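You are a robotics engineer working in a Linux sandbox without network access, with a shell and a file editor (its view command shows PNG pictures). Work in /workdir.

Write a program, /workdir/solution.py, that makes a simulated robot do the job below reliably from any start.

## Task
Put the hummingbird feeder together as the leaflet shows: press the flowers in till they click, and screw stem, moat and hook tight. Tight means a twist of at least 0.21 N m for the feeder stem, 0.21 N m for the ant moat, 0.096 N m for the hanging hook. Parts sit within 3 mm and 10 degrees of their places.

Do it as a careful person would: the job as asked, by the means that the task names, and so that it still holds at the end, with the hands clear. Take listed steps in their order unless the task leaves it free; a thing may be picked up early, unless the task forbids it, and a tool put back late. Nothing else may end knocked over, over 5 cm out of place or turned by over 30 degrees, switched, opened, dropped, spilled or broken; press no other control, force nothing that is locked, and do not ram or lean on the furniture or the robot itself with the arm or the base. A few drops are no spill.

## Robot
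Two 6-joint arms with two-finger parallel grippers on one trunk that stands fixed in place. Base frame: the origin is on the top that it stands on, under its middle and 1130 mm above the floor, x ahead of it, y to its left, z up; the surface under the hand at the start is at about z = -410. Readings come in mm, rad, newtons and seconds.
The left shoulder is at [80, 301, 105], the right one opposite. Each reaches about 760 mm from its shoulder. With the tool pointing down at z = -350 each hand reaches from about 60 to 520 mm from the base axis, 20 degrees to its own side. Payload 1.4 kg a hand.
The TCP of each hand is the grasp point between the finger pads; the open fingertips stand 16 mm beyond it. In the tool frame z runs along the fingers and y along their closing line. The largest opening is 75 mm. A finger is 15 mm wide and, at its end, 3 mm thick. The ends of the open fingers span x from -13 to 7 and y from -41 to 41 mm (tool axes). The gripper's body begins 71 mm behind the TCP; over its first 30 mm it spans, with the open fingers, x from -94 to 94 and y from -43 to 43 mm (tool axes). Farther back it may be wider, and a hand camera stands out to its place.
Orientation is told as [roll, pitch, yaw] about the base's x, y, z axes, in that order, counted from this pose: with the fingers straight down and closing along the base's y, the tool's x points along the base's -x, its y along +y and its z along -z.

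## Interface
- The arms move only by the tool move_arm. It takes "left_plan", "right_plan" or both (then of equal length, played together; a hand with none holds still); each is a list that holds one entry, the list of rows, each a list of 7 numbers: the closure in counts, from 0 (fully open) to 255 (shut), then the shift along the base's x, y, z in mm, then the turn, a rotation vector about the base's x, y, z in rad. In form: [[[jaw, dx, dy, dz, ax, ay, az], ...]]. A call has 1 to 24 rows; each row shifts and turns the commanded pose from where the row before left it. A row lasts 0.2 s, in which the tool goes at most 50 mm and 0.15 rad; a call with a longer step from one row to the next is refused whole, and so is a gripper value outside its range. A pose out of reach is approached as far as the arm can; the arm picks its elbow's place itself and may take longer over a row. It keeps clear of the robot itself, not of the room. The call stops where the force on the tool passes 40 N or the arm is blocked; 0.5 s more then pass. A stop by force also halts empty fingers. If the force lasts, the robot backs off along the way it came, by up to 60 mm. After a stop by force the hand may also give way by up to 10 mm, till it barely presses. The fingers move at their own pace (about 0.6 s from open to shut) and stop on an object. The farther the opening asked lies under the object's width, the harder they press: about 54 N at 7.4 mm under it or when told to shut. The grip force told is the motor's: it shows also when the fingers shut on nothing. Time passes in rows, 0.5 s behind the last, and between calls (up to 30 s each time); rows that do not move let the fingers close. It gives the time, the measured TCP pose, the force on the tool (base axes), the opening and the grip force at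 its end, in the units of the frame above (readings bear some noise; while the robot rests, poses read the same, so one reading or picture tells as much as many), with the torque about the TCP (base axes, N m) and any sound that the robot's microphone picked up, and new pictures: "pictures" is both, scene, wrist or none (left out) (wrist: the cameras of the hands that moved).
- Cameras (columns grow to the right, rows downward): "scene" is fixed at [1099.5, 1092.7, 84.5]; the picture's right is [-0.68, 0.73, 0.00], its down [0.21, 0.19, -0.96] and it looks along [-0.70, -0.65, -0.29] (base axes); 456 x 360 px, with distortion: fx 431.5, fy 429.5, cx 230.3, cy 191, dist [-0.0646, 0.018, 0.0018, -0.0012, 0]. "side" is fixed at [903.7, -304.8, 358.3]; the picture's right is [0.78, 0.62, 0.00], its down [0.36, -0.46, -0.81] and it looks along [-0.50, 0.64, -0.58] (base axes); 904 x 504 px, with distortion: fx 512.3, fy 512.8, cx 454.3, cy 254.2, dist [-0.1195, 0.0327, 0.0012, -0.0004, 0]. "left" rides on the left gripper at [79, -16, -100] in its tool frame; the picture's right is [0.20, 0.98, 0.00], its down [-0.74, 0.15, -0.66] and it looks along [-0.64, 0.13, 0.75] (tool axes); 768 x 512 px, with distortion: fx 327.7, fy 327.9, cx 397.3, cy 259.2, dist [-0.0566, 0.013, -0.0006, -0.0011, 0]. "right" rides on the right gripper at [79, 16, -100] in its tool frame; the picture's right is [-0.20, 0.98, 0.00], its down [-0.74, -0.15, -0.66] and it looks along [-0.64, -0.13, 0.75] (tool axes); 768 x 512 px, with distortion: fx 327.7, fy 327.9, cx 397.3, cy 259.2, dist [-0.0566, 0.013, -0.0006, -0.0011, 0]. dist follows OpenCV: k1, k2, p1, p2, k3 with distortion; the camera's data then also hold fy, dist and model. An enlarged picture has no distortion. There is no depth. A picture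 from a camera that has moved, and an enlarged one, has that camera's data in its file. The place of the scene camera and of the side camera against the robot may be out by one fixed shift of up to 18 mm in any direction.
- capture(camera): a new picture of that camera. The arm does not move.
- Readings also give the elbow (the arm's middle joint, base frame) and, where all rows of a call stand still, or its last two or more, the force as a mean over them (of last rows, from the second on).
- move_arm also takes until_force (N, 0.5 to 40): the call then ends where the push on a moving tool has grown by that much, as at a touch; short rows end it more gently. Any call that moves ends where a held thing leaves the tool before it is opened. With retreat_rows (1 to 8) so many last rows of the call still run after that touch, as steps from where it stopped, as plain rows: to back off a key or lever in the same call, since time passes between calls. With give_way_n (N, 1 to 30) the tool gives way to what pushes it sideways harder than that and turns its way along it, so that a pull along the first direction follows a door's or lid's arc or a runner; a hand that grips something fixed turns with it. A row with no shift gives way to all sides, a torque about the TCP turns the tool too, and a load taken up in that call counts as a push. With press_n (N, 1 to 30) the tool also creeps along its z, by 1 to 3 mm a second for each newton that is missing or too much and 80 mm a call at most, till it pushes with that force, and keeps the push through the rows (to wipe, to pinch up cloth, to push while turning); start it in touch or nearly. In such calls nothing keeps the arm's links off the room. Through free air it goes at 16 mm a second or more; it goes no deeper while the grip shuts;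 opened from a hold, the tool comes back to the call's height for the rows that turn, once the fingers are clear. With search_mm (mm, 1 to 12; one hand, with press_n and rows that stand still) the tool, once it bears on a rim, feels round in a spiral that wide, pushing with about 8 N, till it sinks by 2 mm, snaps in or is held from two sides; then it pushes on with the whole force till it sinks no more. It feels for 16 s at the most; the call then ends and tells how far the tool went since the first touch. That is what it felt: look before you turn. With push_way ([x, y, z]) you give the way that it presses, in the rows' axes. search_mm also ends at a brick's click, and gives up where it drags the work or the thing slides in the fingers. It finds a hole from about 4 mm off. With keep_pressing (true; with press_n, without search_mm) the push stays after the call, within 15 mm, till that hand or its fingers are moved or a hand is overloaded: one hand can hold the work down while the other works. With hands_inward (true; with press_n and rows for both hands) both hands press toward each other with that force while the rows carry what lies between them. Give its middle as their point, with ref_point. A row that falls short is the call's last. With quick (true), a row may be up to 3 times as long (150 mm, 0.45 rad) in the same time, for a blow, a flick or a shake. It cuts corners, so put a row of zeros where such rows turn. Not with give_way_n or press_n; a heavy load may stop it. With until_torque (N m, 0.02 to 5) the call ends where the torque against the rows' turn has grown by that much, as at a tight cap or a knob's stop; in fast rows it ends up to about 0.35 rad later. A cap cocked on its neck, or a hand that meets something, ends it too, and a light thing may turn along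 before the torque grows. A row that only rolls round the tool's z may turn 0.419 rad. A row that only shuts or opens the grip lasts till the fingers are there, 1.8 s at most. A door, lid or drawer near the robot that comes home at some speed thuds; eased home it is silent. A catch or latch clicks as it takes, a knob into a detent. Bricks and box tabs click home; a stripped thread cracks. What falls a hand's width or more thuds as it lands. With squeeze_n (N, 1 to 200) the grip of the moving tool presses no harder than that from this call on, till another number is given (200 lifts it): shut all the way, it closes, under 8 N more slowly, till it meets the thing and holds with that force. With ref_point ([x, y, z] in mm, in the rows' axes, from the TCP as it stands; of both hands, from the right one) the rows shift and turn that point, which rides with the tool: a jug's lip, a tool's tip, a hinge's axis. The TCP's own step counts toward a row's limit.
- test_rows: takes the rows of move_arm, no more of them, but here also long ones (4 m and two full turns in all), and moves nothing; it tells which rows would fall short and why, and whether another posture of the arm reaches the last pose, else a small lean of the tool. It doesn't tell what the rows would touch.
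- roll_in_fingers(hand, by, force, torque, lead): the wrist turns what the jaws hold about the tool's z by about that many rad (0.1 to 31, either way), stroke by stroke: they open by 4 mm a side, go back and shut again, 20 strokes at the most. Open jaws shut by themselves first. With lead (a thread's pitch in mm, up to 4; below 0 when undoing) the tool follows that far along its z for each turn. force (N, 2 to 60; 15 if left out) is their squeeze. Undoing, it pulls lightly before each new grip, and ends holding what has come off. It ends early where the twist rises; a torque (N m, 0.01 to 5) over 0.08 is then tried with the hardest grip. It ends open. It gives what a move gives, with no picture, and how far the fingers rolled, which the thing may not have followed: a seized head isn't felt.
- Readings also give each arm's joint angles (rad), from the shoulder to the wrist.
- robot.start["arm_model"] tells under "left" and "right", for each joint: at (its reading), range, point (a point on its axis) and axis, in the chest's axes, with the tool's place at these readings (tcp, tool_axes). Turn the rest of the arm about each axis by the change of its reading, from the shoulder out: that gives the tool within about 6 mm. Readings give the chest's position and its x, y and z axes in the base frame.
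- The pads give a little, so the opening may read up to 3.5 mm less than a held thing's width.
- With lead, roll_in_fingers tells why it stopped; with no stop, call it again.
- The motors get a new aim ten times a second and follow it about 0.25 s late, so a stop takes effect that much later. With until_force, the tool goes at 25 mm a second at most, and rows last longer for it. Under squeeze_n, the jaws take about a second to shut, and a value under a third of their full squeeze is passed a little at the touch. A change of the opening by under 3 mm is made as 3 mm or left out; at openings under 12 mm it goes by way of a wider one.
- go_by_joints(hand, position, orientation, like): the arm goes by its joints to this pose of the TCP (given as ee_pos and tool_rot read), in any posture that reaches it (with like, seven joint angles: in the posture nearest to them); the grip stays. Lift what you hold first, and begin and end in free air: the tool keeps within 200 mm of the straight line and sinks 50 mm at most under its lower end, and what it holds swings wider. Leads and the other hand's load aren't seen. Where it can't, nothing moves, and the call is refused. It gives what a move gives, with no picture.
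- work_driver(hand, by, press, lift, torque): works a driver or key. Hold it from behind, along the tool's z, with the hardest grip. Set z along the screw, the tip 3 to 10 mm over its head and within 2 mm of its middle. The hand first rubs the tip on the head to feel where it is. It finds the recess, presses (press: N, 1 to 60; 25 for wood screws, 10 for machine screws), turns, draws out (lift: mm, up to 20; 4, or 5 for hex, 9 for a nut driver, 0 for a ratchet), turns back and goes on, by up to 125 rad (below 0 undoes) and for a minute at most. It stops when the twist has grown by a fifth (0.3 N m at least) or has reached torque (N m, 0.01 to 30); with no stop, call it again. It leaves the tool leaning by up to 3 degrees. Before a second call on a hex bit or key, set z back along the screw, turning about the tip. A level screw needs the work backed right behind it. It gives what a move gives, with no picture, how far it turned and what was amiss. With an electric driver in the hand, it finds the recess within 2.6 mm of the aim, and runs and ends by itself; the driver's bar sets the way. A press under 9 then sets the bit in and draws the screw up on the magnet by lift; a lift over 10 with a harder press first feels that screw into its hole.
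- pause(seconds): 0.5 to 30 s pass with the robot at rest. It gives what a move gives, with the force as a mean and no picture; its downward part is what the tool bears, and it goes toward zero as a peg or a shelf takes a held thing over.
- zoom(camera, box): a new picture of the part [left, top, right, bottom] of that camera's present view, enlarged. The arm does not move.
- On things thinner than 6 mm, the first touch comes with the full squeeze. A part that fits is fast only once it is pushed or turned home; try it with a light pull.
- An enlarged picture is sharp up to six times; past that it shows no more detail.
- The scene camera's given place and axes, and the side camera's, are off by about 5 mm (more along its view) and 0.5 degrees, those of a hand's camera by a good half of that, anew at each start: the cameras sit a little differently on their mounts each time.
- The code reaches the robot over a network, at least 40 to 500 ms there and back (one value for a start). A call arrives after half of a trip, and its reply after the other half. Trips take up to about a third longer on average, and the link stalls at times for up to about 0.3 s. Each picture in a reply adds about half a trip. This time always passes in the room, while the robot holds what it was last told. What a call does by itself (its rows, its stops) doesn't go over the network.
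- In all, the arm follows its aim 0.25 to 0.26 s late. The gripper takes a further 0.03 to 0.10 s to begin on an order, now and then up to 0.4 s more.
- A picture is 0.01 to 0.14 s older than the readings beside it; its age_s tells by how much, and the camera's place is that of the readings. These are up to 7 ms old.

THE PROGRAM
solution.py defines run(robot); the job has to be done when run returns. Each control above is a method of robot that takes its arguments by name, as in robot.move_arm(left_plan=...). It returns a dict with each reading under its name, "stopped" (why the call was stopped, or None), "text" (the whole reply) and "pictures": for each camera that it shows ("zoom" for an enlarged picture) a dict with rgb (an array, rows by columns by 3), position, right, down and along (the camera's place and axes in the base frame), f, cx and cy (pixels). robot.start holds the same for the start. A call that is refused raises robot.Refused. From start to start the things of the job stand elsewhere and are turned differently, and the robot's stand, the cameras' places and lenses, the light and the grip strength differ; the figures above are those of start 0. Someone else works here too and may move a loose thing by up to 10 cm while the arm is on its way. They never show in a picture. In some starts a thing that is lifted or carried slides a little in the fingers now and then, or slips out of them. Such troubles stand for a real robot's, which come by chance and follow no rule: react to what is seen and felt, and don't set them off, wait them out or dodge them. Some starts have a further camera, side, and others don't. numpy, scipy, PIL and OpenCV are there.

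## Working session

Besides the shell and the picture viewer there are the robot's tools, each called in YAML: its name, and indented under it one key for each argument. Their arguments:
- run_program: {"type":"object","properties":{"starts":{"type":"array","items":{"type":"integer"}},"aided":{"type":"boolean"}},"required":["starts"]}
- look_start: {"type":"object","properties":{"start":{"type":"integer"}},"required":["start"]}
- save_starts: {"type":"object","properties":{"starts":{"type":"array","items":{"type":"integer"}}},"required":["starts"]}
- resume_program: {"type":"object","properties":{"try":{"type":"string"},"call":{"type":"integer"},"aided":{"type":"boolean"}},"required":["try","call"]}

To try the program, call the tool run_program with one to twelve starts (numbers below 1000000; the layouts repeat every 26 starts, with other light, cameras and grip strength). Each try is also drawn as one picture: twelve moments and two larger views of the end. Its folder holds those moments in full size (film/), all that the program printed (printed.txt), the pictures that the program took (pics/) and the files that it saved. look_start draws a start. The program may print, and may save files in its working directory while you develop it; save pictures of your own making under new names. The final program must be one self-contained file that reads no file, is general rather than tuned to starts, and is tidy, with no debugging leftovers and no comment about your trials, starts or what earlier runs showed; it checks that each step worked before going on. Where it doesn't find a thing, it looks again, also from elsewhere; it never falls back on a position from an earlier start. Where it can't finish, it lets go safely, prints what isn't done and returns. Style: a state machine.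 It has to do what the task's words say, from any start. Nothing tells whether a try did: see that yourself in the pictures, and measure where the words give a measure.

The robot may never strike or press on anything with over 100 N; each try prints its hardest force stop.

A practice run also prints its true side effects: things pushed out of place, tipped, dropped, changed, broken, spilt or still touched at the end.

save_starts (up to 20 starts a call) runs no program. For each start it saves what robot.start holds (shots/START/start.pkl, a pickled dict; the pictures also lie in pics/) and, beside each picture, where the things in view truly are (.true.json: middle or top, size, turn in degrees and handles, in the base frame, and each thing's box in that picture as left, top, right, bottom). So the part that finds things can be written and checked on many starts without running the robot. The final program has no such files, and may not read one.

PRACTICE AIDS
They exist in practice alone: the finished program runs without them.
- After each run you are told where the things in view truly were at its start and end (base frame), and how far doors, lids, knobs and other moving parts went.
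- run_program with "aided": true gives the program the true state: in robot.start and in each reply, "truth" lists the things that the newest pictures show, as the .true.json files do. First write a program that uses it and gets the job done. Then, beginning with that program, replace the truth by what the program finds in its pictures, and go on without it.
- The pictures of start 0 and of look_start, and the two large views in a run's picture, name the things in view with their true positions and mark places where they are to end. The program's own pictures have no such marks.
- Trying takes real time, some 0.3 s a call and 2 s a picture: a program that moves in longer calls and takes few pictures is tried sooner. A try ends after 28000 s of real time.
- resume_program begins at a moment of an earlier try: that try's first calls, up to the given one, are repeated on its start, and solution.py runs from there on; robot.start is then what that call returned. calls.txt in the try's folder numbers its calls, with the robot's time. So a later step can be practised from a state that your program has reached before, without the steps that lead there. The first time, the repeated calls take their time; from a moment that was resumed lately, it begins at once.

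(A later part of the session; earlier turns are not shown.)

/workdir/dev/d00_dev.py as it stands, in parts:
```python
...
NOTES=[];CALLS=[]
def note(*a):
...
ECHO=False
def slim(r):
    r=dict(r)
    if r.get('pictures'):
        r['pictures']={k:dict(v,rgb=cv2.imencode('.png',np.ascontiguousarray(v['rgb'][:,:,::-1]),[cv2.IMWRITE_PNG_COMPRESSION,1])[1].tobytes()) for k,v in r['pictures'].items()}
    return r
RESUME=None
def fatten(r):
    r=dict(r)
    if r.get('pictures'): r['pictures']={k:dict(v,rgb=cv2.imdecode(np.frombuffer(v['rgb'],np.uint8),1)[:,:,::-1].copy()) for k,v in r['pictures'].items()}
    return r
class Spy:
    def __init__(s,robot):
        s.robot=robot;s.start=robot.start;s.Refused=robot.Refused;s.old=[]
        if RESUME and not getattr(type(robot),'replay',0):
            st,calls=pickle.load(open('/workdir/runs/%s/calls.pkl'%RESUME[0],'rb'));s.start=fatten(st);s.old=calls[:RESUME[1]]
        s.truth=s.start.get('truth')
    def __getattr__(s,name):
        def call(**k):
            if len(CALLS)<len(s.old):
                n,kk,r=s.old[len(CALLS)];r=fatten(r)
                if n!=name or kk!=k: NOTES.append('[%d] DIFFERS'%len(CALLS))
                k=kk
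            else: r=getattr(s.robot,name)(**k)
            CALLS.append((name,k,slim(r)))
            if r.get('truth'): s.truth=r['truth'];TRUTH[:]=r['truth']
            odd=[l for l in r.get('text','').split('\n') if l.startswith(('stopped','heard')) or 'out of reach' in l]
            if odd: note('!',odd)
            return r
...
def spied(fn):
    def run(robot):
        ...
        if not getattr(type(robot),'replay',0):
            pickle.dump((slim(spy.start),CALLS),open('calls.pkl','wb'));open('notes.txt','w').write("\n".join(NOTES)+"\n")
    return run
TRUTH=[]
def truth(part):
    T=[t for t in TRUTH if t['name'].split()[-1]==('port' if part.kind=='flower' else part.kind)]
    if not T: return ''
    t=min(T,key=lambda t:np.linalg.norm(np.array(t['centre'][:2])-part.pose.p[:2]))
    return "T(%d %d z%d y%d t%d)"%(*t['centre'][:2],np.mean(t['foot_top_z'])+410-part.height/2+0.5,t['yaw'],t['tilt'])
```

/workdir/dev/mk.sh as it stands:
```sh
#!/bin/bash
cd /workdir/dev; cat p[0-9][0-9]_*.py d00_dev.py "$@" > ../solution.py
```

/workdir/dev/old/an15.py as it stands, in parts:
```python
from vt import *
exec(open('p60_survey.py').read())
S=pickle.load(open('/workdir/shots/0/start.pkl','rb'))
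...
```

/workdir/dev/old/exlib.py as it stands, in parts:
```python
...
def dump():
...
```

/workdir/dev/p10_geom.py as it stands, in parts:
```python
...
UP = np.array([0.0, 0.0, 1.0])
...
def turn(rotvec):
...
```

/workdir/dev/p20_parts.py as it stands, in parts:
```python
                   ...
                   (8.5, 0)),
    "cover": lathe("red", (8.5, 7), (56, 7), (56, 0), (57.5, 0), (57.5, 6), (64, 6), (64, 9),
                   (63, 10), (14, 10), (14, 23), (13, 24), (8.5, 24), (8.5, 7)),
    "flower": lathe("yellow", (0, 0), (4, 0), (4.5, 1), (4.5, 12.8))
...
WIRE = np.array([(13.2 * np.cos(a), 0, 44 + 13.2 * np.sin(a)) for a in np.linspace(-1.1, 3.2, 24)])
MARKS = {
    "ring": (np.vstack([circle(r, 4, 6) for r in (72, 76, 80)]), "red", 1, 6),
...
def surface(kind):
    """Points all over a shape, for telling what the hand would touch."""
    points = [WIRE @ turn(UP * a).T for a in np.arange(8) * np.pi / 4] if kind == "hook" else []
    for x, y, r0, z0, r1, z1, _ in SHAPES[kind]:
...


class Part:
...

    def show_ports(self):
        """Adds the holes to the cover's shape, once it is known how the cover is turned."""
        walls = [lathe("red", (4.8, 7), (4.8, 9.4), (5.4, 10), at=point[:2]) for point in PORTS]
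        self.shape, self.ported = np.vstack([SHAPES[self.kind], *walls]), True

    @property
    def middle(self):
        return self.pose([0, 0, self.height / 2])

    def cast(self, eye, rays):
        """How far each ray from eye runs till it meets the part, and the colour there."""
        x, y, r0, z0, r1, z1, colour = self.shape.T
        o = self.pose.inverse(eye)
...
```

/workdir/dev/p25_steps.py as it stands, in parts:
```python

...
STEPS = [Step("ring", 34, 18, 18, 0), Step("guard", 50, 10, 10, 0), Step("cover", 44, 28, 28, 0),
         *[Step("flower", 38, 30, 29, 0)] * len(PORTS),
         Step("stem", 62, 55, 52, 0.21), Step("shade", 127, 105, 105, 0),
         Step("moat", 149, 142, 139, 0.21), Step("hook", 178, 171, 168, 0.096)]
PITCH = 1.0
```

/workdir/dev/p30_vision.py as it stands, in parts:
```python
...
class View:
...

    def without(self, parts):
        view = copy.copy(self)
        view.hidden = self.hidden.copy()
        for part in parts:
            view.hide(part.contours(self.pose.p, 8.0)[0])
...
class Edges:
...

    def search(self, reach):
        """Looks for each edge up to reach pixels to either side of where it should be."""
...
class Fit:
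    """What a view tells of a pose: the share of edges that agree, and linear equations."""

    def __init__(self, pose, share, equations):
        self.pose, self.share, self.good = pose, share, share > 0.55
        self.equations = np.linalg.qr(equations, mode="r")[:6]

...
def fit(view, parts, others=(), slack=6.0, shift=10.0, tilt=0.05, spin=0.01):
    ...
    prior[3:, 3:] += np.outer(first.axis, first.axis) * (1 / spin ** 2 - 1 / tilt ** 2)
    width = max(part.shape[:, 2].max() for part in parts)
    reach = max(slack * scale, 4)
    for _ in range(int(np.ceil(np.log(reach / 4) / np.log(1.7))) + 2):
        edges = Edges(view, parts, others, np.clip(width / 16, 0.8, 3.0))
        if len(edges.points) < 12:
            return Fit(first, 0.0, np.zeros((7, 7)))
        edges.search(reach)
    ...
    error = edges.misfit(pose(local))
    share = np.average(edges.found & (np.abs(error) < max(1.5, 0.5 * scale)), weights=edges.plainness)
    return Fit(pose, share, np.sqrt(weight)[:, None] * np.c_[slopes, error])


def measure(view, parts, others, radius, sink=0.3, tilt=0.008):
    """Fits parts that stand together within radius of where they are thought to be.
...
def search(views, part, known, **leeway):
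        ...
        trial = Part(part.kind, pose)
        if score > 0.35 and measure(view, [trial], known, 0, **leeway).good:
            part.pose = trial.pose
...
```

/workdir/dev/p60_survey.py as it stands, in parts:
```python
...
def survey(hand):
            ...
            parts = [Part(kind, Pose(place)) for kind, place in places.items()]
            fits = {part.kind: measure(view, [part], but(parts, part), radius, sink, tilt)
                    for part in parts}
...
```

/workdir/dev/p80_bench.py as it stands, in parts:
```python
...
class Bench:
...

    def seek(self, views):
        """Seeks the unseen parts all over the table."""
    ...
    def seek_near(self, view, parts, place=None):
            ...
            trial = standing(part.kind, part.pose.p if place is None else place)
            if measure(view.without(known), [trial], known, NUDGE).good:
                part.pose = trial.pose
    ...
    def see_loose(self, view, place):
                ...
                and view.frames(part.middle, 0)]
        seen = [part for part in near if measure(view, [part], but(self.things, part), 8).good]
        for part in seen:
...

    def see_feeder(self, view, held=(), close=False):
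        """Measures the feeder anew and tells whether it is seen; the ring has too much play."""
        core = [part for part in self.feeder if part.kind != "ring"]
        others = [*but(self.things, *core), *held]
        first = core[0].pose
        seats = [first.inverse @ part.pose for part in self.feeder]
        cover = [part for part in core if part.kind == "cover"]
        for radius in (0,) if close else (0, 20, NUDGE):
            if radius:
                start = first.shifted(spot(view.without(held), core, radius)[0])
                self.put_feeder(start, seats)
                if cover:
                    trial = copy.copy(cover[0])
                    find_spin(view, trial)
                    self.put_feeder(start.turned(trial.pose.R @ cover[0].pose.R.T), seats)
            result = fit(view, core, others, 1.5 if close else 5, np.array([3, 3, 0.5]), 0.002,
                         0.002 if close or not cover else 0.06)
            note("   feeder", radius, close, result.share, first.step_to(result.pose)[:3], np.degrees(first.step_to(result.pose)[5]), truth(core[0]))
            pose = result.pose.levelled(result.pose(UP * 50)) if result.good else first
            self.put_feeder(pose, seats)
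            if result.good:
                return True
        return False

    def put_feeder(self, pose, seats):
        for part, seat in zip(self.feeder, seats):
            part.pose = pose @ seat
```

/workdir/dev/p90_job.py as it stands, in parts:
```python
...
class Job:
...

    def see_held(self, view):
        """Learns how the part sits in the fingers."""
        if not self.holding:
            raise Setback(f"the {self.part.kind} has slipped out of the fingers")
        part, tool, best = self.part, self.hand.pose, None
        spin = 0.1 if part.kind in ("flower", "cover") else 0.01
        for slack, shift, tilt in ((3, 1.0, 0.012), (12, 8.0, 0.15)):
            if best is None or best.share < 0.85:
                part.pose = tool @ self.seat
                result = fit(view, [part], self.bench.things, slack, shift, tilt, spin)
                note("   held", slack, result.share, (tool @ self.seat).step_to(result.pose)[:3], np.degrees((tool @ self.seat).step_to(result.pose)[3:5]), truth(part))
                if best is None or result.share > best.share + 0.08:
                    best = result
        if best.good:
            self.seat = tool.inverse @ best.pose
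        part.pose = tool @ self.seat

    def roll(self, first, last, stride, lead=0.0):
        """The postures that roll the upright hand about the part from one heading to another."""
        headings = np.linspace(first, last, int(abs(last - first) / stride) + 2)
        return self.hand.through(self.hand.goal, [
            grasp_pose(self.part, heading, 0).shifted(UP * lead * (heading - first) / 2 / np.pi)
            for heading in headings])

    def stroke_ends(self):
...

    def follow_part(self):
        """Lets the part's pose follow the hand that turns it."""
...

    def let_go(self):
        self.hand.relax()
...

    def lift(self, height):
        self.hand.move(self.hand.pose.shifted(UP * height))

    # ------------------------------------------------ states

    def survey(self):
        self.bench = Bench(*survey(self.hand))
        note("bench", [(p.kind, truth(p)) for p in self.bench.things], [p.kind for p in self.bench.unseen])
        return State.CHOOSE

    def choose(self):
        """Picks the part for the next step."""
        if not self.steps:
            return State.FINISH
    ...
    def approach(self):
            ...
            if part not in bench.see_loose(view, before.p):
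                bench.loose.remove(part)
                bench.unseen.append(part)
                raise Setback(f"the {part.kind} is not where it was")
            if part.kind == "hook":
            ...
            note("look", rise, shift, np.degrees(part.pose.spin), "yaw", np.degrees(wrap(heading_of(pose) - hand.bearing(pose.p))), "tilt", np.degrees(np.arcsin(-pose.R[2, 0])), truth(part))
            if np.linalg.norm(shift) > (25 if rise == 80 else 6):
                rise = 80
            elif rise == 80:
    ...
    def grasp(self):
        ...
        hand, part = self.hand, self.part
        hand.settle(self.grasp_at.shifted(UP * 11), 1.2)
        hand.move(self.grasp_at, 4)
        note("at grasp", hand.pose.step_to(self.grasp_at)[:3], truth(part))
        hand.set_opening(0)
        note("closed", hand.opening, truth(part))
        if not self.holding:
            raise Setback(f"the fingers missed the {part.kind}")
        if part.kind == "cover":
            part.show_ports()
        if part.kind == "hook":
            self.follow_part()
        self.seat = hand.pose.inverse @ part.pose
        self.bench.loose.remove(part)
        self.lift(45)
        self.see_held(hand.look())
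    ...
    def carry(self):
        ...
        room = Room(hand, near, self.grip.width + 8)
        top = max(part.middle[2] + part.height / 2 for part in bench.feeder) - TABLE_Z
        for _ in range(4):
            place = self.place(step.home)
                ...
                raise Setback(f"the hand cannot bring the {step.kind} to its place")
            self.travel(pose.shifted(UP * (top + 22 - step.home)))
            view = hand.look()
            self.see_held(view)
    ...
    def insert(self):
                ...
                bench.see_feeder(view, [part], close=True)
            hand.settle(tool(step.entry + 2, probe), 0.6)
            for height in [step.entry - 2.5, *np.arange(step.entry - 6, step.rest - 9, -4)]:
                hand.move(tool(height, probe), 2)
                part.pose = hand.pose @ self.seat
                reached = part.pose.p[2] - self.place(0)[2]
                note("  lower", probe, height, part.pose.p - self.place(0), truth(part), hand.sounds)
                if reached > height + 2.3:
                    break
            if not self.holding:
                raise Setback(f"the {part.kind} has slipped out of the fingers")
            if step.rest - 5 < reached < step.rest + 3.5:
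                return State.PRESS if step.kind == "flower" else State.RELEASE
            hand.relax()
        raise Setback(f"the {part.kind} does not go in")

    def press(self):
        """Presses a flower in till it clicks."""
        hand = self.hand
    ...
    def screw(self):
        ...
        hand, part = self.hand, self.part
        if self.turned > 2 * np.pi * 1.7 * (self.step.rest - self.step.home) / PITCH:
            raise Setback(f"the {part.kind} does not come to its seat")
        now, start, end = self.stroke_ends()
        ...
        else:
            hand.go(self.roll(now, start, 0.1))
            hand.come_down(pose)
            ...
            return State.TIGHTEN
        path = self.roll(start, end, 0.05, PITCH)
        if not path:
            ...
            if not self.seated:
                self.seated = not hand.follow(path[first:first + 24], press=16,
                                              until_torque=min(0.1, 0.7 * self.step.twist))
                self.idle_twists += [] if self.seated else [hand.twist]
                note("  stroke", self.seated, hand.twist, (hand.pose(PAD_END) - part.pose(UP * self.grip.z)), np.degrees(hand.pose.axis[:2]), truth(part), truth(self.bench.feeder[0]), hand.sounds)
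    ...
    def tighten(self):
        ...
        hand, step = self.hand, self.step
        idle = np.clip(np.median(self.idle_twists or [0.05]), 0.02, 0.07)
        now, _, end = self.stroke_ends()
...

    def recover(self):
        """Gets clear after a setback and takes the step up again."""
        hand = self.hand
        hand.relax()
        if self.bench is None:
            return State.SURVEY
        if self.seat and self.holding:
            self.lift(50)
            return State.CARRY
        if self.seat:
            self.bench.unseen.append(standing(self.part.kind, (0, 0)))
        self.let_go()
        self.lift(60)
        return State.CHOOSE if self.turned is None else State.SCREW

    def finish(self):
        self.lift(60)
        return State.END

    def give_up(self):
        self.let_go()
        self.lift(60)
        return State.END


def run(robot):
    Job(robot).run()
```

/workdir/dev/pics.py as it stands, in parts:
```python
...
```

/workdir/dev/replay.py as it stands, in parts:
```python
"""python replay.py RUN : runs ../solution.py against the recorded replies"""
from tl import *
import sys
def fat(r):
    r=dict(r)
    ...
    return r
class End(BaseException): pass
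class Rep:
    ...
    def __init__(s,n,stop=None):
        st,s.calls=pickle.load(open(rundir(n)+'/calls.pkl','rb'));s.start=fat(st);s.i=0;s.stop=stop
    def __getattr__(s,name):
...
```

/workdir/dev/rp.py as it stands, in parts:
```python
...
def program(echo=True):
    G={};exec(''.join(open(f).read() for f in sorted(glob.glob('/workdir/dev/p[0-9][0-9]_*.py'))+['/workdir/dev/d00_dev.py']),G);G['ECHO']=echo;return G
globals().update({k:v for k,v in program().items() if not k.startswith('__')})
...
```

```bash
cd /workdir/dev; mkdir -p old/v20; cp p*.py d00_dev.py old/v20/; mv an*.py ex*.py old/ ; cp old/an32.py .
python - <<'E'
import re
def sub(f,a,b,n=1):
    s=open(f).read();assert s.count(a)>=1,(f,a);open(f,'w').write(s.replace(a,b) if n==0 else s.replace(a,b,n))
# ---- dev spy: pictures stay on disk
s=open('d00_dev.py').read()
a=s.index('def slim(r):');b=s.index('class Spy:')
s=s[:a]+'''def slim(r):
    r=dict(r)
    if r.get('pictures'): r['pictures']={k:dict(v,rgb=None) for k,v in r['pictures'].items()}
    return r
RESUME=None
def fatten(r):
    r=dict(r)
    if r.get('pictures'): r['pictures']={k:dict(v,rgb=(cv2.imread(v['rgb']) if isinstance(v['rgb'],str) else cv2.imdecode(np.frombuffer(v['rgb'],np.uint8),1))[:,:,::-1].copy()) for k,v in r['pictures'].items()}
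    return r
def load_calls(d):
    import glob,os
    st,calls,*parent=pickle.load(open(d+'/calls.pkl','rb'))
    if parent:
        k=0
        if parent[0]:
            st,old=load_calls('/workdir/runs/'+parent[0][0]);k=parent[0][1];calls[:k]=old[:k]
        else:
            for c,v in st['pictures'].items(): v['rgb']=d+'/pics/000_%s.png'%c
        F=[f for f in sorted(glob.glob(d+'/pics/*.png'),key=lambda f:int(os.path.basename(f).split('_')[0])) if not os.path.basename(f).startswith('000_')]
        P=[v for c in calls[k:] for v in c[2].get('pictures',{}).values()]
        assert len(F)==len(P),(len(F),len(P))
        for f,v in zip(F,P): v['rgb']=f
    return st,calls
'''+s[b:]
s=s.replace("st,calls=pickle.load(open('/workdir/runs/%s/calls.pkl'%RESUME[0],'rb'))","st,calls=load_calls('/workdir/runs/'+RESUME[0])")
s=s.replace("pickle.dump((slim(spy.start),CALLS),open('calls.pkl','wb'))","import resource;note('cpu',time.process_time(),'MB',resource.getrusage(0).ru_maxrss//1000);pickle.dump((slim(spy.start),CALLS,RESUME),open('calls.pkl','wb'))")
s=s.replace("""    T=[t for t in TRUTH if t['name']""","""    T=[t for t in TRUTH.values() if t['name']""")
s=s.replace("TRUTH=[]","TRUTH={}")
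s=s.replace("if r.get('truth'): s.truth=r['truth'];TRUTH[:]=r['truth']","if r.get('truth'): s.truth=r['truth'];TRUTH.clear();TRUTH.update(enumerate(r['truth']))")
s=s.replace("np.mean(t['foot_top_z'])+410-part.height/2+0.5","np.mean(t['foot_top_z'])+410-(59 if part.kind=='hook' else part.height)/2+0.5")
s=s.replace("odd=[l for l in r.get('text','').split('\\n') if l.startswith(('stopped','heard')) or 'out of reach' in l]","odd=[l[:150] for l in r.get('text','').split('\\n') if (l.startswith(('stopped','heard')) or 'out of reach' in l) and 'as much as was asked' not in l]")
open('d00_dev.py','w').write(s)
s=open('replay.py').read()
a=s.index('def fat(r):');b=s.index('class End')
s=s[:a]+"_G={};exec('import cv2,numpy as np\\n'+open('/workdir/dev/d00_dev.py').read(),_G);fat=_G['fatten'];load_calls=_G['load_calls']\n"+s[b:]
s=s.replace("pickle.load(open(rundir(n)+'/calls.pkl','rb'))","load_calls(rundir(n))")
open('replay.py','w').write(s)

# ---- steps
sub('p25_steps.py','Step("hook", 178, 171, 168, 0.096)','Step("hook", 178, 174, 168, 0.096)')
sub('p25_steps.py','Step("flower", 38, 30, 29, 0)','Step("flower", 38.5, 30, 29, 0)')

# ---- vision
f='p30_vision.py'
sub(f,'''    """What a view tells of a pose: the share of edges that agree, and linear equations."""

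    def __init__(self, pose, share, equations):
        self.pose, self.share, self.good = pose, share, share > 0.55
''','''    """What a view tells of a pose: share and length of the edges that agree, and linear equations."""

    def __init__(self, pose, share=0.0, length=0.0, equations=np.zeros((7, 7))):
        self.pose, self.share, self.length = pose, share, length
        self.good = share > 0.55
''')
sub(f,'''    width = max(part.shape[:, 2].max() for part in parts)
''','''    spacing = np.clip(max(part.shape[:, 2].max() for part in parts) / 16, 0.8, 3.0)
''')
sub(f,'''Edges(view, parts, others, np.clip(width / 16, 0.8, 3.0))''','''Edges(view, parts, others, spacing)''')
sub(f,'''            return Fit(first, 0.0, np.zeros((7, 7)))''','''            return Fit(first)''')
sub(f,'''    share = np.average(edges.found & (np.abs(error) < max(1.5, 0.5 * scale)), weights=edges.plainness)
    return Fit(pose, share, np.sqrt(weight)[:, None] * np.c_[slopes, error])
''','''    agreeing = edges.plainness[edges.found & (np.abs(error) < max(1.5, 0.5 * scale))].sum()
    return Fit(pose, agreeing / edges.plainness.sum(), agreeing * spacing,
               np.sqrt(weight)[:, None] * np.c_[slopes, error])
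''')
s=open(f).read();a=s.index('def measure(');b=s.index('def search(')
s=s[:a]+'''def measure(view, part, others, radius, sink=0.3, tilt=0.008):
    """Fits a part that stands within radius of where it is thought to be.

    It is left where it was unless the fit is good.
    """
    before = part.pose
    if radius < 50 and not view.frames(part.middle, part.size / 3):
        return Fit(before)
    if radius > 4:
        shift, score = spot(view, [part], radius)
        if score < (0.35 if radius > 50 else 0.15):
            return Fit(before)
        part.pose = before.shifted(shift)
    petalled = part.kind == "flower"
    if part.kind == "hook":
        view = view.copy()
        view.hide(part.pose(WIRE_BALL))
    for slack in (5.0, 1.5):
        if petalled:
            find_spin(view, part)
        result = fit(view, [part], others, slack, np.array([8, 8, sink]), tilt,
                     spin=0.2 if petalled else 0.01)
    if not result.good or result.length < 1.5 * part.radius:
        part.pose = before
        return Fit(before)
    return result


'''+s[b:]
s=s.replace("measure(view, [trial], known, 0, **leeway)","measure(view, trial, known, 0, **leeway)")
s=s.replace('''    def without(self, parts):
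        view = copy.copy(self)
        view.hidden = self.hidden.copy()
''','''    def copy(self):
        view = copy.copy(self)
        view.hidden = self.hidden.copy()
        return view

    def without(self, parts):
        view = self.copy()
''')
open(f,'w').write(s)
f='p20_parts.py'
sub(f,'''MARKS = {''','''WIRE_BALL = np.vstack([WIRE @ turn(UP * angle).T for angle in np.arange(8) * np.pi / 4])
MARKS = {''')
sub(f,'''points = [WIRE @ turn(UP * a).T for a in np.arange(8) * np.pi / 4] if kind == "hook" else []''','''points = [WIRE_BALL] if kind == "hook" else []''')
sub('p60_survey.py','measure(view, [part], but(parts, part), radius, sink, tilt)','measure(view, part, but(parts, part), radius, sink, tilt)')
f='p80_bench.py'
sub(f,'measure(view.without(known), [trial], known, NUDGE)','measure(view.without(known), trial, known, NUDGE)')
sub(f,'measure(view, [part], but(self.things, part), 8)','measure(view, part, but(self.things, part), 8)')
E
cat > sv.py <<'E'

def run(robot):
    job=Job(robot);park_right_arm(robot);job.survey()
run=spied(run)
E
cat > tb.py <<'E'
"""tb.py RUN... : survey + bench offline, against the truth"""
from rp import *
import sys,time
for run in sys.argv[1:]:
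    r=Rep(run);t=time.process_time();park_right_arm(r);H=Hand(r);G=program(False)
    G['park_right_arm'];NOTES.clear();survey.__globals__['ECHO']=False
    views,marks=survey(H);t1=time.process_time();B=Bench(views,marks)
    T={}
    for c in r.calls[:r.i]:
        for x in c[2].get('truth',[]): T[(x['name'],tuple(x['centre']))]=x
    P=truth_parts(T.values());out=[];used=set()
    for p in B.things:
        q=min((q for q in P if q.kind==p.kind),key=lambda q:np.linalg.norm(q.pose.p-p.pose.p));d=np.linalg.norm((q.pose.p-p.pose.p)[:2])
        out.append('%s%s %.0f'%(p.kind[:2],'DUP' if id(q) in used else '',d));used.add(id(q))
    print(run,NOTES[-1][-9:],' '.join(out),'unseen',[p.kind for p in B.unseen],'%.0f+%.0fs'%(t1-t,time.process_time()-t1),flush=True)
E
python tb.py 20_0 20_29
```

```text
Traceback (most recent call last):
  File "/workdir/dev/tb.py", line 2, in <module>
    from rp import *
  File "/workdir/dev/rp.py", line 4, in <module>
    globals().update({k:v for k,v in program().items() if not k.startswith('__')})
                                     ~~~~~~~^^
  File "/workdir/dev/rp.py", line 3, in program
    G={};exec(''.join(open(f).read() for f in sorted(glob.glob('/workdir/dev/p[0-9][0-9]_*.py'))+['/workdir/dev/d00_dev.py']),G);G['ECHO']=echo;return G
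         ~~~~^^^^^^^^^^^^^^^^^^^^^^^^^^^^^^^^^^^^^^^^^^^^^^^^^^^^^^^^^^^^^^^^^^^^^^^^^^^^^^^^^^^^^^^^^^^^^^^^^^^^^^^^^^^^^^^^^^^
  File "<string>", line 568
    def misfit(self, points):
                             ^
IndentationError: unindent does not match any outer indentation level
```

```bash
cd /workdir/dev; grep -n "^def \|^class \|    def " p30_vision.py; sed -n 150,165p p30_vision.py
```

```text
4:def tone(colour):
14:class View:
17:    def __init__(self, picture, pose, table_colour):
29:    def project(self, points):
40:    def rays(self, pixels):
46:    def scale(self, point):
50:    def frames(self, point, margin):
55:    def shows(self, pixels):
60:    def sample(self, pixels):
65:    def hide(self, points):
72:    def copy(self):
77:    def without(self, parts):
83:    def has_colour(self, points, name, strictly=False):
91:def spot(view, parts, radius, step=3.0):
122:def find_spin(view, part):
135:class Edges:
138:    def __init__(self, view, parts, others, spacing):
157:    def search(self, reach):
181:    def misfit(self, points):
185:class Fit:
188:    def __init__(self, pose, share=0.0, length=0.0, equations=np.zeros((7, 7))):
193:    def misfit(self, pose):
196:    def slopes_about(self, point):
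202:def fit(view, parts, others=(), slack=6.0, shift=10.0, tilt=0.05, spin=0.01):
240:def measure(view, part, others, radius, sink=0.3, tilt=0.008):
268:def search(self, reach):
292:    def misfit(self, points):
296:class Fit:
299:    def __init__(self, pose, share=0.0, length=0.0, equations=np.zeros((7, 7))):
304:    def misfit(self, pose):
307:    def slopes_about(self, point):
313:def fit(view, parts, others=(), slack=6.0, shift=10.0, tilt=0.05, spin=0.01):
351:def measure(view, parts, others, radius, sink=0.3, tilt=0.008):
376:def search(views, part, known, **leeway):
394:def find_fingertip(view, point):
        self.points = points[keep]
        self.change = TONES[c1[keep]] - TONES[c0[keep]]
        along = unit(view.project(self.points + 0.1 * tangents[keep]) - view.project(self.points))
        normal = along[:, ::-1] * [1, -1]
        aside = view.project(self.points + 0.1 * across[keep]) - view.project(self.points)
        self.normal = normal * np.sign(np.sum(normal * aside, 1))[:, None]

    def search(self, reach):
        """Looks for each edge up to reach pixels to either side of where it should be."""
        view = self.view
        offsets = np.arange(-int(reach) - 5, int(reach) + 6)
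        start = view.project(self.points)
        line = start[:, None] + offsets[:, None] * self.normal[:, None]
        aside = 1.5 * (self.normal[:, ::-1] * [1, -1])[:, None]
        colour = sum(view.sample(line + k * aside) for k in (-1, 0, 1)) / 3
        strength = np.sum(self.change ** 2, 1)
```

```bash
cd /workdir/dev; sed -i '268,375d' p30_vision.py; sed -n 262,290p p30_vision.py; python tb.py 20_0 20_29
```

```text
    if not result.good or result.length < 1.5 * part.radius:
        part.pose = before
        return Fit(before)
    return result


def search(views, part, known, **leeway):
    """Seeks a part all over the table, apart from the known ones; returns a view that shows it."""
    found = []
    for view in views:
        masked = view.without(known)
        for x, y in itertools.product(range(250, 620, 120), range(-100, 870, 120)):
            trial = Part(part.kind, Pose([x, y, part.pose.p[2]], part.pose.R))
            if view.frames(trial.middle, 70):
                shift, score = spot(masked, [trial], 60, 4)
                found.append((score, trial.pose.shifted(shift), view))
    for score, pose, view in sorted(found, key=lambda entry: -entry[0])[:5]:
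        trial = Part(part.kind, pose)
        if score > 0.35 and measure(view, trial, known, 0, **leeway).good:
            part.pose = trial.pose
            return view
    return None


def find_fingertip(view, point):
    """The pixel of a dark fingertip near a point; the view is given in tool axes."""
    y, z = np.mgrid[-9:9:0.1, -18:12:0.1]
    plane = point + np.stack([0 * y, y, z], -1)
    colour = view.sample(view.project(plane))
20_0 ] 12 0.86 di 2 ri 4 gu 4 co 1 sh 2 mo 4 st 2 fl 1 fl 2 fl 2 fl 2 fl 1 fl 1 ho 0 unseen [] 21+8s
20_29 ] 12 0.91 di 1 ri 3 gu 3 co 1 sh 4 mo 3 st 1 fl 3 fl 3 fl 3 fl 4 fl 4 fl 4 ho 3 unseen [] 23+8s
```

```bash
cd /workdir/dev; cat > /tmp/b.py <<'E'
import sys;sys.path.insert(0,'/workdir/dev')
from replay import *
G={};exec(open('/workdir/runs/020_start29/solution.py').read(),G)
B=G['Bench'];old=B.see_feeder;ims=[];labs=[]
def see(self,view,held=(),close=False):
    r=old(self,view,held,close);n=len(G['CALLS'])
    if n in (285,286,319,320,417,418):
        rgb=np.uint8(np.clip(view.colour*TC[0],0,255));core=[p for p in self.feeder if p.kind!='ring']
        e=G['Edges'](view,core,[*G['but'](self.things,*core),*held],1.5);e.search(4);m=e.misfit(e.points);sc=2;tol=max(1.5,0.5*view.scale(core[0].pose.p))
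        im=cv2.resize(rgb,None,fx=sc,fy=sc,interpolation=cv2.INTER_CUBIC)
        for uv,f,d,w in zip(view.project(e.points),e.found,m,e.plainness):
            if w>0.3: cv2.circle(im,tuple(((uv+0.5)*sc*16-8).astype(int)),24,(0,255,0) if f and abs(d)<tol else (0,0,255),-1,cv2.LINE_AA,4)
        if not close: im=im[:600,350:1250]
        ims.append(im);labs.append(n)
    return r
B.see_feeder=see;TC=[]
tc=G['table_colour']
def t(v): TC.append(tc(v));return TC[-1]
G['table_colour']=t
try: G['run'](Rep('20_29',stop=425))
except End as e: print(e)
sheet(ims,'s1',2,900,labs)
E
python /tmp/b.py
```

```text
end
```

View /workdir/pics/s1.png

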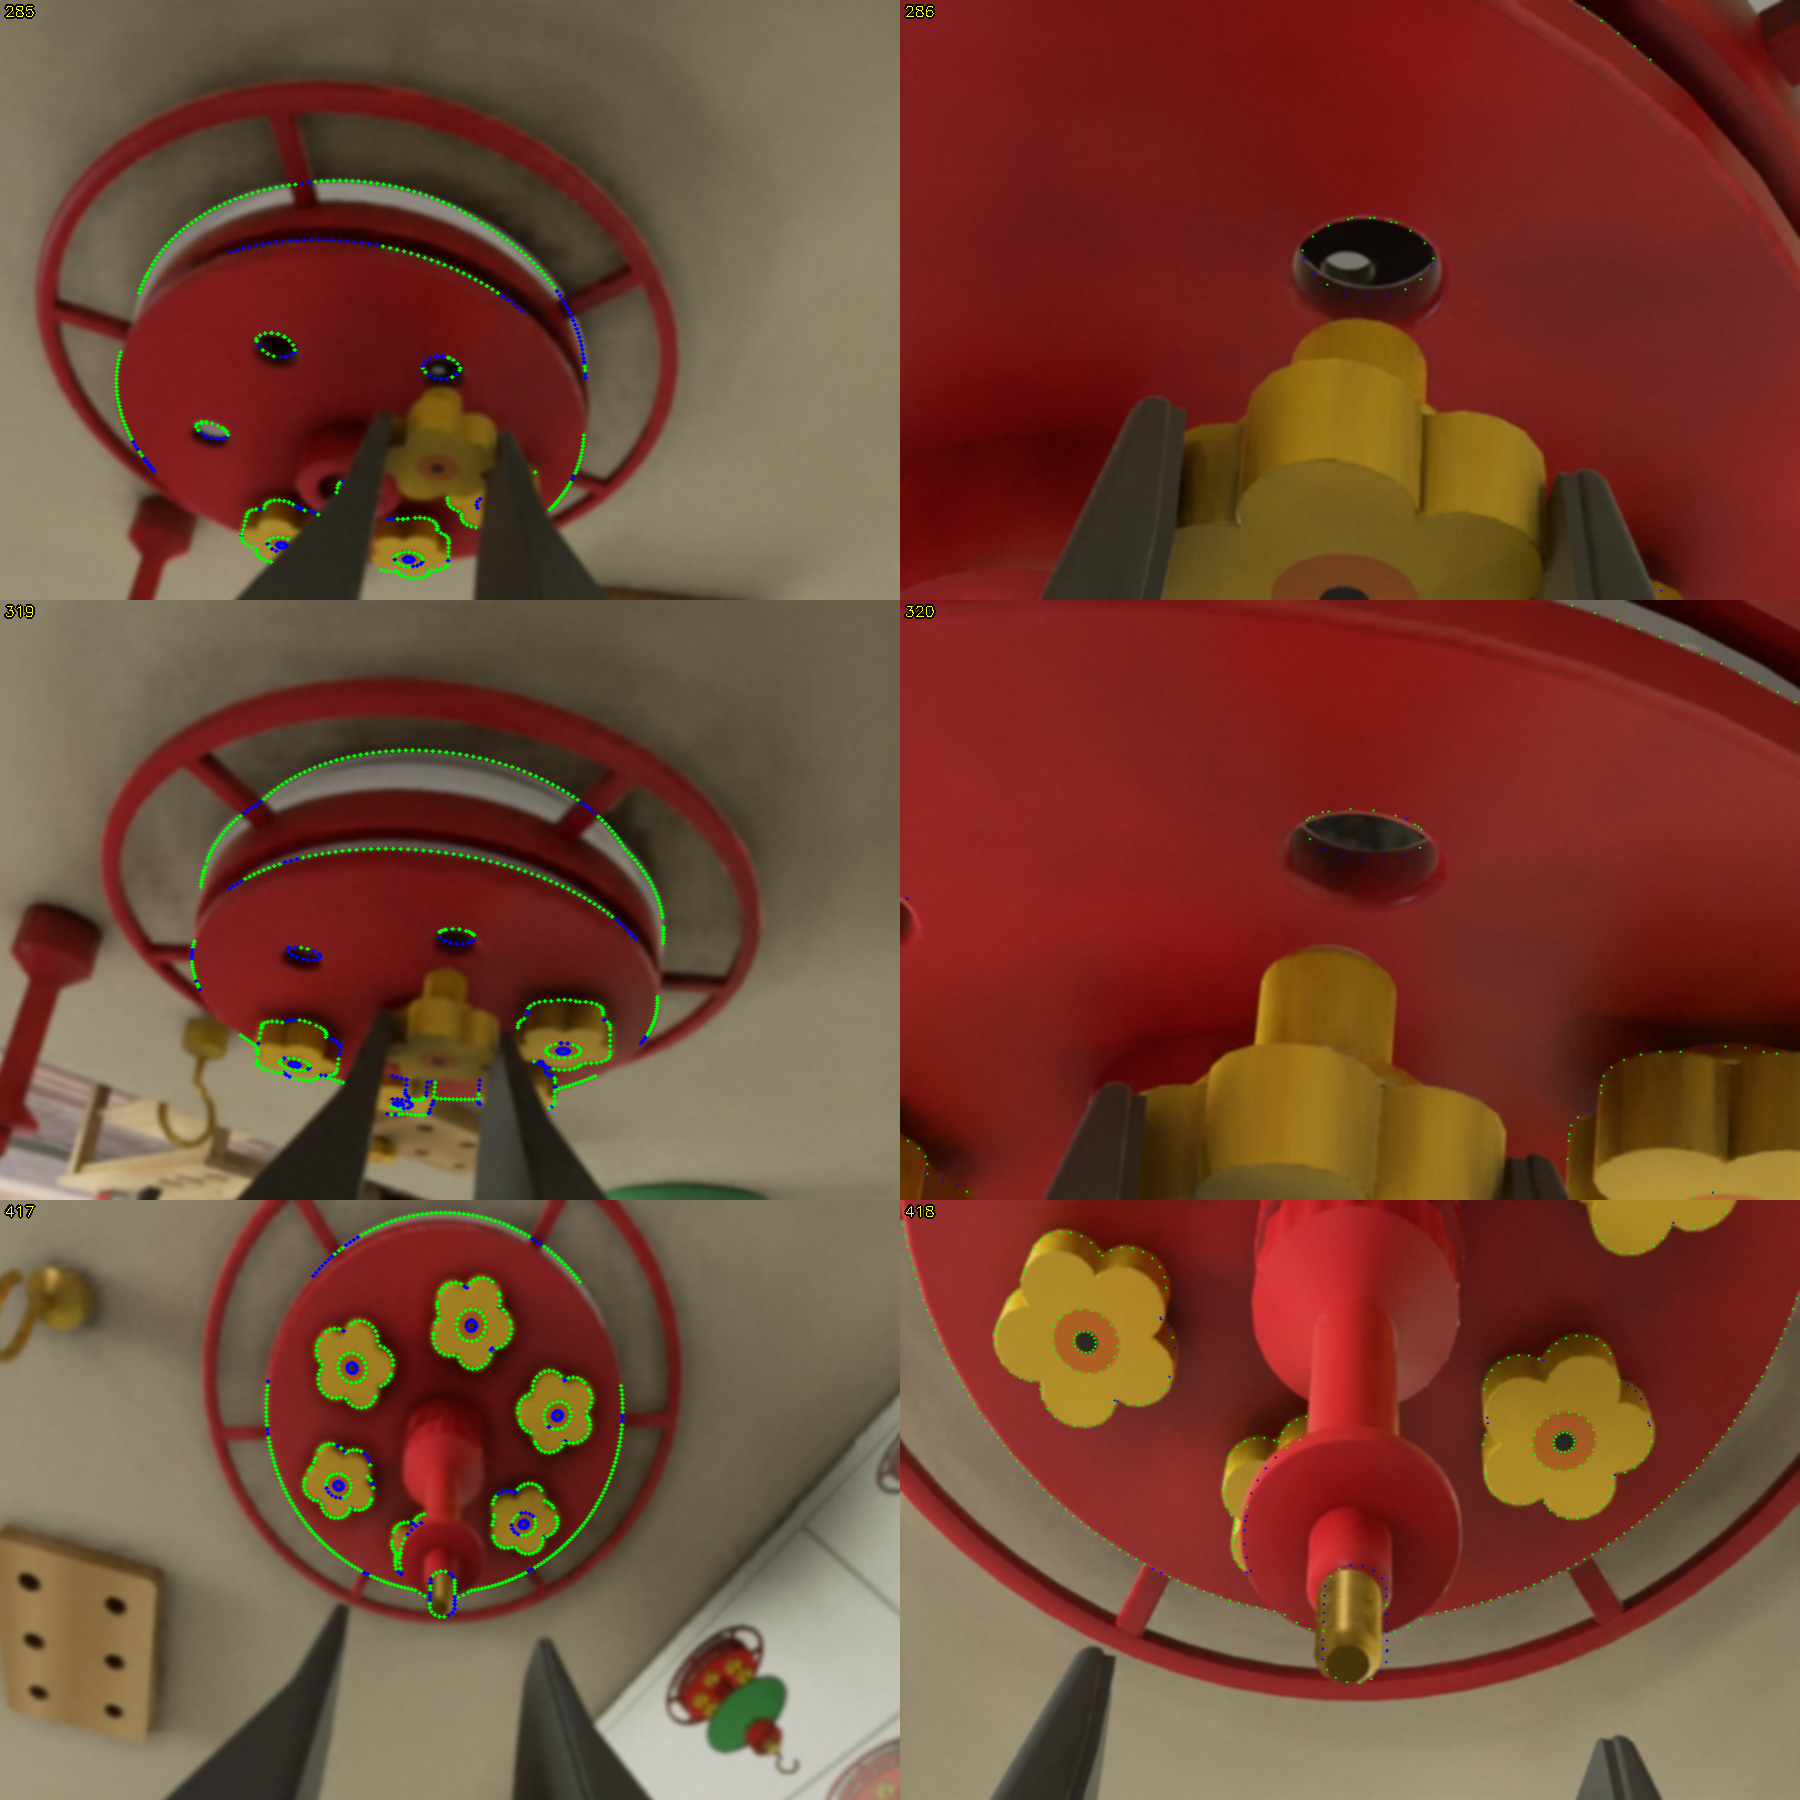

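```bash
cd /workdir/dev; python - <<'E'
def sub(f,a,b,n=1):
    s=open(f).read();assert s.count(a)>=1,(f,a);open(f,'w').write(s.replace(a,b) if n==0 else s.replace(a,b,n))
def swap(f,start,end,new):
    s=open(f).read();a=s.index(start);b=s.index(end,a+1) if end else len(s);open(f,'w').write(s[:a]+new+s[b:])
f='p20_parts.py'
sub(f,'''lathe("red", (8.5, 7), (56, 7), (56, 0)''','''lathe("red", (8.5, 6.2), (56, 6.2), (56, 0)''')
sub(f,'''(8.5, 24), (8.5, 7))''','''(8.5, 24), (8.5, 6.2))''')
sub(f,'''(4.8, 7), (4.8, 9.4)''','''(4.8, 6.2), (4.8, 9.4)''')
sub('p30_vision.py','share > 0.55','share > 0.5')
f='p80_bench.py'
swap(f,'    def see_feeder(','    def put_feeder','''    def see_feeder(self, view, held=(), close=False):
        """Measures the feeder anew and tells whether it is seen.

        The ring has some play, so it counts only where too little else is in sight.
        """
        first = self.feeder[0].pose
        seats = [first.inverse @ part.pose for part in self.feeder]
        core = [part for part in self.feeder if part.kind != "ring"]
        cover = [part for part in core if part.kind == "cover"]
        for radius in (0,) if close else (0, 20, NUDGE):
            start = first
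            if radius:
                start = first.shifted(spot(view.without(held), self.feeder, radius)[0])
                self.put_feeder(start, seats)
                if cover:
                    trial = copy.copy(cover[0])
                    find_spin(view, trial)
                    start = start.turned(trial.pose.R @ cover[0].pose.R.T)
            for parts in (core,) if close else (core, self.feeder):
                self.put_feeder(start, seats)
                result = fit(view, parts, [*but(self.things, *parts), *held], 1.5 if close else 5,
                             np.array([3, 3, 0.05]), 0.002, 0.002 if close or not cover else 0.06)
                note("   feeder", radius, close, len(parts), result.share, round(result.length), first.step_to(result.pose)[:3], np.degrees(first.step_to(result.pose)[5]), truth(core[0]))
                if result.good and result.length > (15 if close else 80):
                    self.put_feeder(result.pose.levelled(result.pose(UP * 50)), seats)
                    return True
            self.put_feeder(first, seats)
        return False

''')
sub(f,'''    @property
    def floor(self):''','''    @property
    def top(self):
        """The height of the feeder as it is so far."""
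        return max(part.pose.p[2] + part.height for part in self.feeder)

    @property
    def floor(self):''')
sub(f,'''    def seek(self, views):''','''    def lose(self, part):
        self.feeder, self.loose = but(self.feeder, part), but(self.loose, part)
        self.unseen.append(standing(part.kind, part.pose.p))

    def seek(self, views):''')

f='p90_job.py'
swap(f,'    def see_held(','    def roll(','''    def see_held(self, view):
        """Learns how the part sits in the fingers.

        A picture hardly tells its depth in them, so that is kept unless it has plainly slid.
        """
        self.feel_held()
        part, tool, best = self.part, self.hand.pose, None
        spin = 0.1 if part.kind in ("flower", "cover") else 0.01
        for slack, shift, tilt in ((3, np.array([1.5, 1.5, 0.05]), 0.012), (12, 8.0, 0.15)):
            if best is None or best.share < 0.8:
                part.pose = tool @ self.seat
                result = fit(view, [part], self.bench.things, slack, shift, tilt, spin)
                note("   held", slack, result.share, (tool @ self.seat).step_to(result.pose)[:3], np.degrees((tool @ self.seat).step_to(result.pose)[3:5]), truth(part), result.pose.p - UP * TABLE_Z)
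                if best is None or result.share > best.share + 0.12:
                    best = result
        if best.good:
            self.seat = tool.inverse @ best.pose
        part.pose = tool @ self.seat

    def feel_held(self):
        if not self.holding:
            raise Setback(f"the {self.part.kind} has slipped out of the fingers")

''')
swap(f,'    def follow_part(','    def let_go','')
swap(f,'    def lift(','    # ------------------------------------------------ states','''    def lift(self, height):
        """Takes the hand straight up, by less if the arm does not reach so high."""
        hand = self.hand
        for rise in np.arange(height, 0, -10):
            path = hand.line(hand.goal, hand.pose.shifted(UP * rise), 10)
            if path:
                return hand.go(path + path[-1:])

    def get_clear(self):
        if self.bench:
            self.lift(min(60, self.bench.top + 80 - self.hand.pose.p[2]))

''')
sub(f,'''                bench.loose.remove(part)
                bench.unseen.append(part)
''','''                bench.lose(part)
''')
sub(f,'''            if np.linalg.norm(shift) > (25 if rise == 80 else 6):
''','''            askew = part.kind == "hook" and abs(wrap(heading_of(pose) - part.pose.spin, np.pi)) > 0.65
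            if np.linalg.norm(shift) > (25 if rise == 80 else 6) or (askew and rise < 80):
''')
swap(f,'''        hand.settle(self.grasp_at.shifted(UP * 11), 1.2)''','''        self.bench.loose.remove(part)''','''        hand.settle(self.grasp_at.shifted(UP * 11), 1.2)
        hand.move(self.grasp_at, 4)
        note("at grasp", hand.pose.step_to(self.grasp_at)[:3], truth(part))
        hand.set_opening(0)
        note("closed", hand.opening, truth(part))
        if not self.holding:
            raise Setback(f"the fingers missed the {part.kind}")
        if part.kind == "cover":
            part.show_ports()
        if part.kind == "hook":
            part.pose = Pose(part.pose.p, turn(UP * heading_of(hand.pose)))
        self.seat = hand.pose.inverse @ part.pose
        self.seat.p[1] = self.grasp_at.inverse(part.pose.p)[1]      # the jaws have centred it
''')
sub(f,'''        top = max(part.middle[2] + part.height / 2 for part in bench.feeder) - TABLE_Z
''','')
sub(f,'''pose.shifted(UP * (top + 22 - step.home))''','''pose.shifted(UP * (bench.top + 22 - place[2]))''')
swap(f,'''            hand.settle(tool(step.entry + 2, probe), 0.6)''','''    def press(''','''            hand.settle(tool(step.entry + 2, probe), 0.6)
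            for height in np.linspace(step.entry - 2.5, step.rest - 4, (step.entry - step.rest) // 4 + 2):
                hand.move(tool(height, probe), 2)
                part.pose = hand.pose @ self.seat
                reached = part.pose.p[2] - self.place(0)[2]
                note("  lower", probe, height, part.pose.p - self.place(0), truth(part), hand.sounds)
                if reached > height + 2.3:
                    break
            self.feel_held()
            if step.rest - 5 < reached < min(step.rest + 3.5, (step.rest + step.entry) / 2):
                return State.PRESS if step.kind == "flower" else State.RELEASE
            hand.relax()
            if abs(reached - step.entry) < 6:      # it bore on the rim, which tells its depth
                self.seat = hand.pose.inverse @ part.pose.shifted(UP * 0.8 * (step.entry - reached))
        raise Setback(f"the {part.kind} does not go in")

''')
sub(f,'''(step.entry - step.rest) // 4 + 2''','''int(step.entry - step.rest) // 4 + 2''')
sub(f,'''        if self.turned > 2 * np.pi * 1.7 * (self.step.rest - self.step.home) / PITCH:
''','''        to_go = 2 * np.pi * (self.step.rest - self.step.home) / PITCH - self.turned
        if to_go < -6 * np.pi:
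''')
sub(f,'''hand.go(self.roll(now, start, 0.1))''','''hand.go(self.roll(now, start, 0.135))''')
sub(f,'''path = self.roll(start, end, 0.05, PITCH)''','''path = self.roll(start, end, 0.075 if to_go > 2.2 * np.pi else 0.05, PITCH)''')
sub(f,'''                self.seated = not hand.follow(path[first:first + 24], press=16,
                                              until_torque=min(0.1, 0.7 * self.step.twist))
''','''                self.seated = not hand.follow(path[first:first + 24], press=16, until_torque=0.1)
''')
swap(f,'''        idle = np.clip(''','''    def recover(''','''        idle = np.clip(np.median(self.idle_twists or [0.05]), 0.02, 0.15)
        now, _, end = self.stroke_ends()
        path, twists = self.roll(now, min(now, max(end - 0.1, now - 0.9)), 0.025), []
        if not path:
            raise Setback("the hand cannot roll that far")
        hand.follow(path[:1] * 2, press=16)
        for joints in path:
            hand.follow([joints] * 2, press=30)
            twists.append(hand.twist - idle)
            note("  tighten", twists[-1], (hand.joints - hand.aim)[5] * 1000, truth(self.part), truth(self.bench.feeder[0]), hand.sounds)
            twist = np.median(twists[-5:]) if len(twists) >= 5 else 0.0
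            if twist > step.twist + 0.07 or (len(twists) >= 9 and twist < 0.04):
                break
        self.turned += now - self.stroke_ends()[0]
        hand.follow([hand.joints] * 2, press=30)
        hand.follow([hand.goal] * 2)
        self.part.pose = Pose(self.part.pose.p, turn(UP * heading_of(hand.pose)))
        self.let_go()
        if "crack" in hand.sounds:
            self.complaint = f"the thread of the {step.kind} has cracked"
            return State.GIVE_UP
        if twist <= step.twist + 0.07:
            self.seated = len(twists) < 9 or twist >= 0.04
            return State.SCREW
        note("tight after", self.turned / 2 / np.pi, "idle", idle)
        self.lift(45)
        return State.CHECK

    def check(self):
        """Sees whether the part is at its place, and ticks the step off."""
        hand, bench, step, part = self.hand, self.bench, self.step, self.part
        part.pose = Pose(self.place(step.home), part.pose.R)
        for rise in (0, 30):
            self.lift(rise)
            view, trial = hand.look(), None
            bench.see_feeder(view)
            trial = copy.copy(part)
            result = measure(view, trial, but(bench.things, part), 0, 0.05, 0.03)
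            note("check", result.share, trial.pose.p - part.pose.p, np.degrees(trial.pose.axis[:2]), spot(view, [part], 3)[1], truth(part), truth(bench.feeder[0]))
            if result.good:
                break
        else:
            if spot(view, [part], 3)[1] < 0.1 and not step.twist:
                bench.lose(part)
                raise Setback(f"the {part.kind} is not on the feeder")
        if part.kind == "ring":
            part.pose = trial.pose.levelled()
        if part.kind == "flower":
            part.pose = Pose(part.pose.p, trial.pose.levelled().R)
            self.ports.pop(0)
        self.steps.pop(0)
        self.part, self.turned, self.setbacks = None, None, 0
        return State.CHOOSE

''')
swap(f,'''    def recover(''','''def run(robot)''','''    def recover(self):
        """Gets clear after a setback and takes the step up again."""
        self.hand.relax()
        if self.bench is None:
            return State.SURVEY
        if self.seat and self.holding:
            self.get_clear()
            return State.CARRY
        if self.seat:
            note("LOST", truth(self.part), self.hand.pose.p - UP * TABLE_Z)
            self.bench.lose(self.part)
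        self.let_go()
        self.get_clear()
        return State.CHOOSE if self.turned is None else State.SCREW

    def finish(self):
        self.travel(outlook_pose(self.hand, OVERVIEW[0]))
        return State.END

    def give_up(self):
        self.let_go()
        self.get_clear()
        return State.END


''')
sub(f,"view, trial = hand.look(), None","view = hand.look()")
E
./mk.sh dv.py; python -m pyflakes ../solution.py 2>&1 | head; python - <<'E'
import sys;sys.path.insert(0,'/workdir/dev')
from replay import *
G={};exec(open('/workdir/solution.py').read(),G);G['ECHO']=True
try: G['run'](Rep('20_29',stop=135))
except End as e: print(e)
E
```

```text
python3.13: No module named pyflakes
[1] == SURVEY None
[46] survey [1, 2, 3, 5, 3, 5, 4, 3, 4, 4, 6, 4, 6, 5, 2] 12 1.35
[46] survey [1, 2, 3, 5, 3, 5, 4, 3, 4, 4, 5, 4, 6, 5, 2] 12 0.91
[46] bench [('dish', 'T(312 325 z0 y83 t0)'), ('ring', 'T(289 49 z0 y119 t0)'), ('guard', 'T(494 123 z0 y101 t0)'), ('cover', 'T(291 537 z0 y81 t0)'), ('shade', 'T(365 737 z0 y113 t0)'), ('moat', 'T(512 7 z0 y89 t0)'), ('stem', 'T(430 266 z0 y57 t0)'), ('flower', 'T(474 520 z5 y95 t0)'), ('flower', 'T(471 556 z5 y95 t0)'), ('flower', 'T(431 552 z5 y95 t0)'), ('flower', 'T(477 484 z5 y95 t0)'), ('flower', 'T(438 480 z5 y95 t0)'), ('flower', 'T(434 516 z5 y95 t0)'), ('hook', 'T(454 343 z0 y85 t0)')] []
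[46] == CHOOSE None
[46] == APPROACH ring
[50]   down [ 1.31  1.14 -0.04] [0. 0. 0. 0. 0. 0.] [-1.  1. -1. -1. -1. -1.]
[51] look 80 [-0.02  0.17  0.99] -0.52 yaw -25.69 tilt -0.00 T(289 49 z0 y119 t0)
[52]   down [ 0.8  -0.76  0.2 ] [-0.  0. -1.  1.  2.  1.] [-1.  1. -1.  1. -1. -1.]
[53] SETBACK the ring is not where it was
[53] == RECOVER ring
diverged at 56: capture vs move_arm
```

```bash
cd /workdir/dev; python - <<'E'
import sys;sys.path.insert(0,'/workdir/dev')
from replay import *
G={};exec(open('/workdir/solution.py').read(),G)
old=G['spot'];oldf=G['fit']
def spot(v,p,r,step=3.0):
    o=old(v,p,r,step)
    if len(G['CALLS'])>50: print(len(G['CALLS']),p[0].kind,r,o)
    return o
def fit(v,p,*a,**k):
    o=oldf(v,p,*a,**k)
    if len(G['CALLS'])>50: print('   fit',p[0].kind,o.share,o.length,o.pose.p)
    return o
G['spot']=spot;G['fit']=fit
try: G['run'](Rep('20_29',stop=135))
except End as e: print(e)
E
python pics.py 20_29 2 768 51 53
```

```text
51 ring 8 (array([0., 0., 0.]), np.float64(0.6))
   fit ring 0.811214953271028 1302.0 [ 290.85   46.7  -409.33]
   fit ring 0.8314606741573034 1332.0 [ 291.     46.82 -409.01]
53 ring 8 (array([-6., -3.,  0.]), np.float64(0.07))
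53 ring 115.0 (array([-57.,  27.,   0.]), np.float64(0.26))
diverged at 56: capture vs move_arm
```

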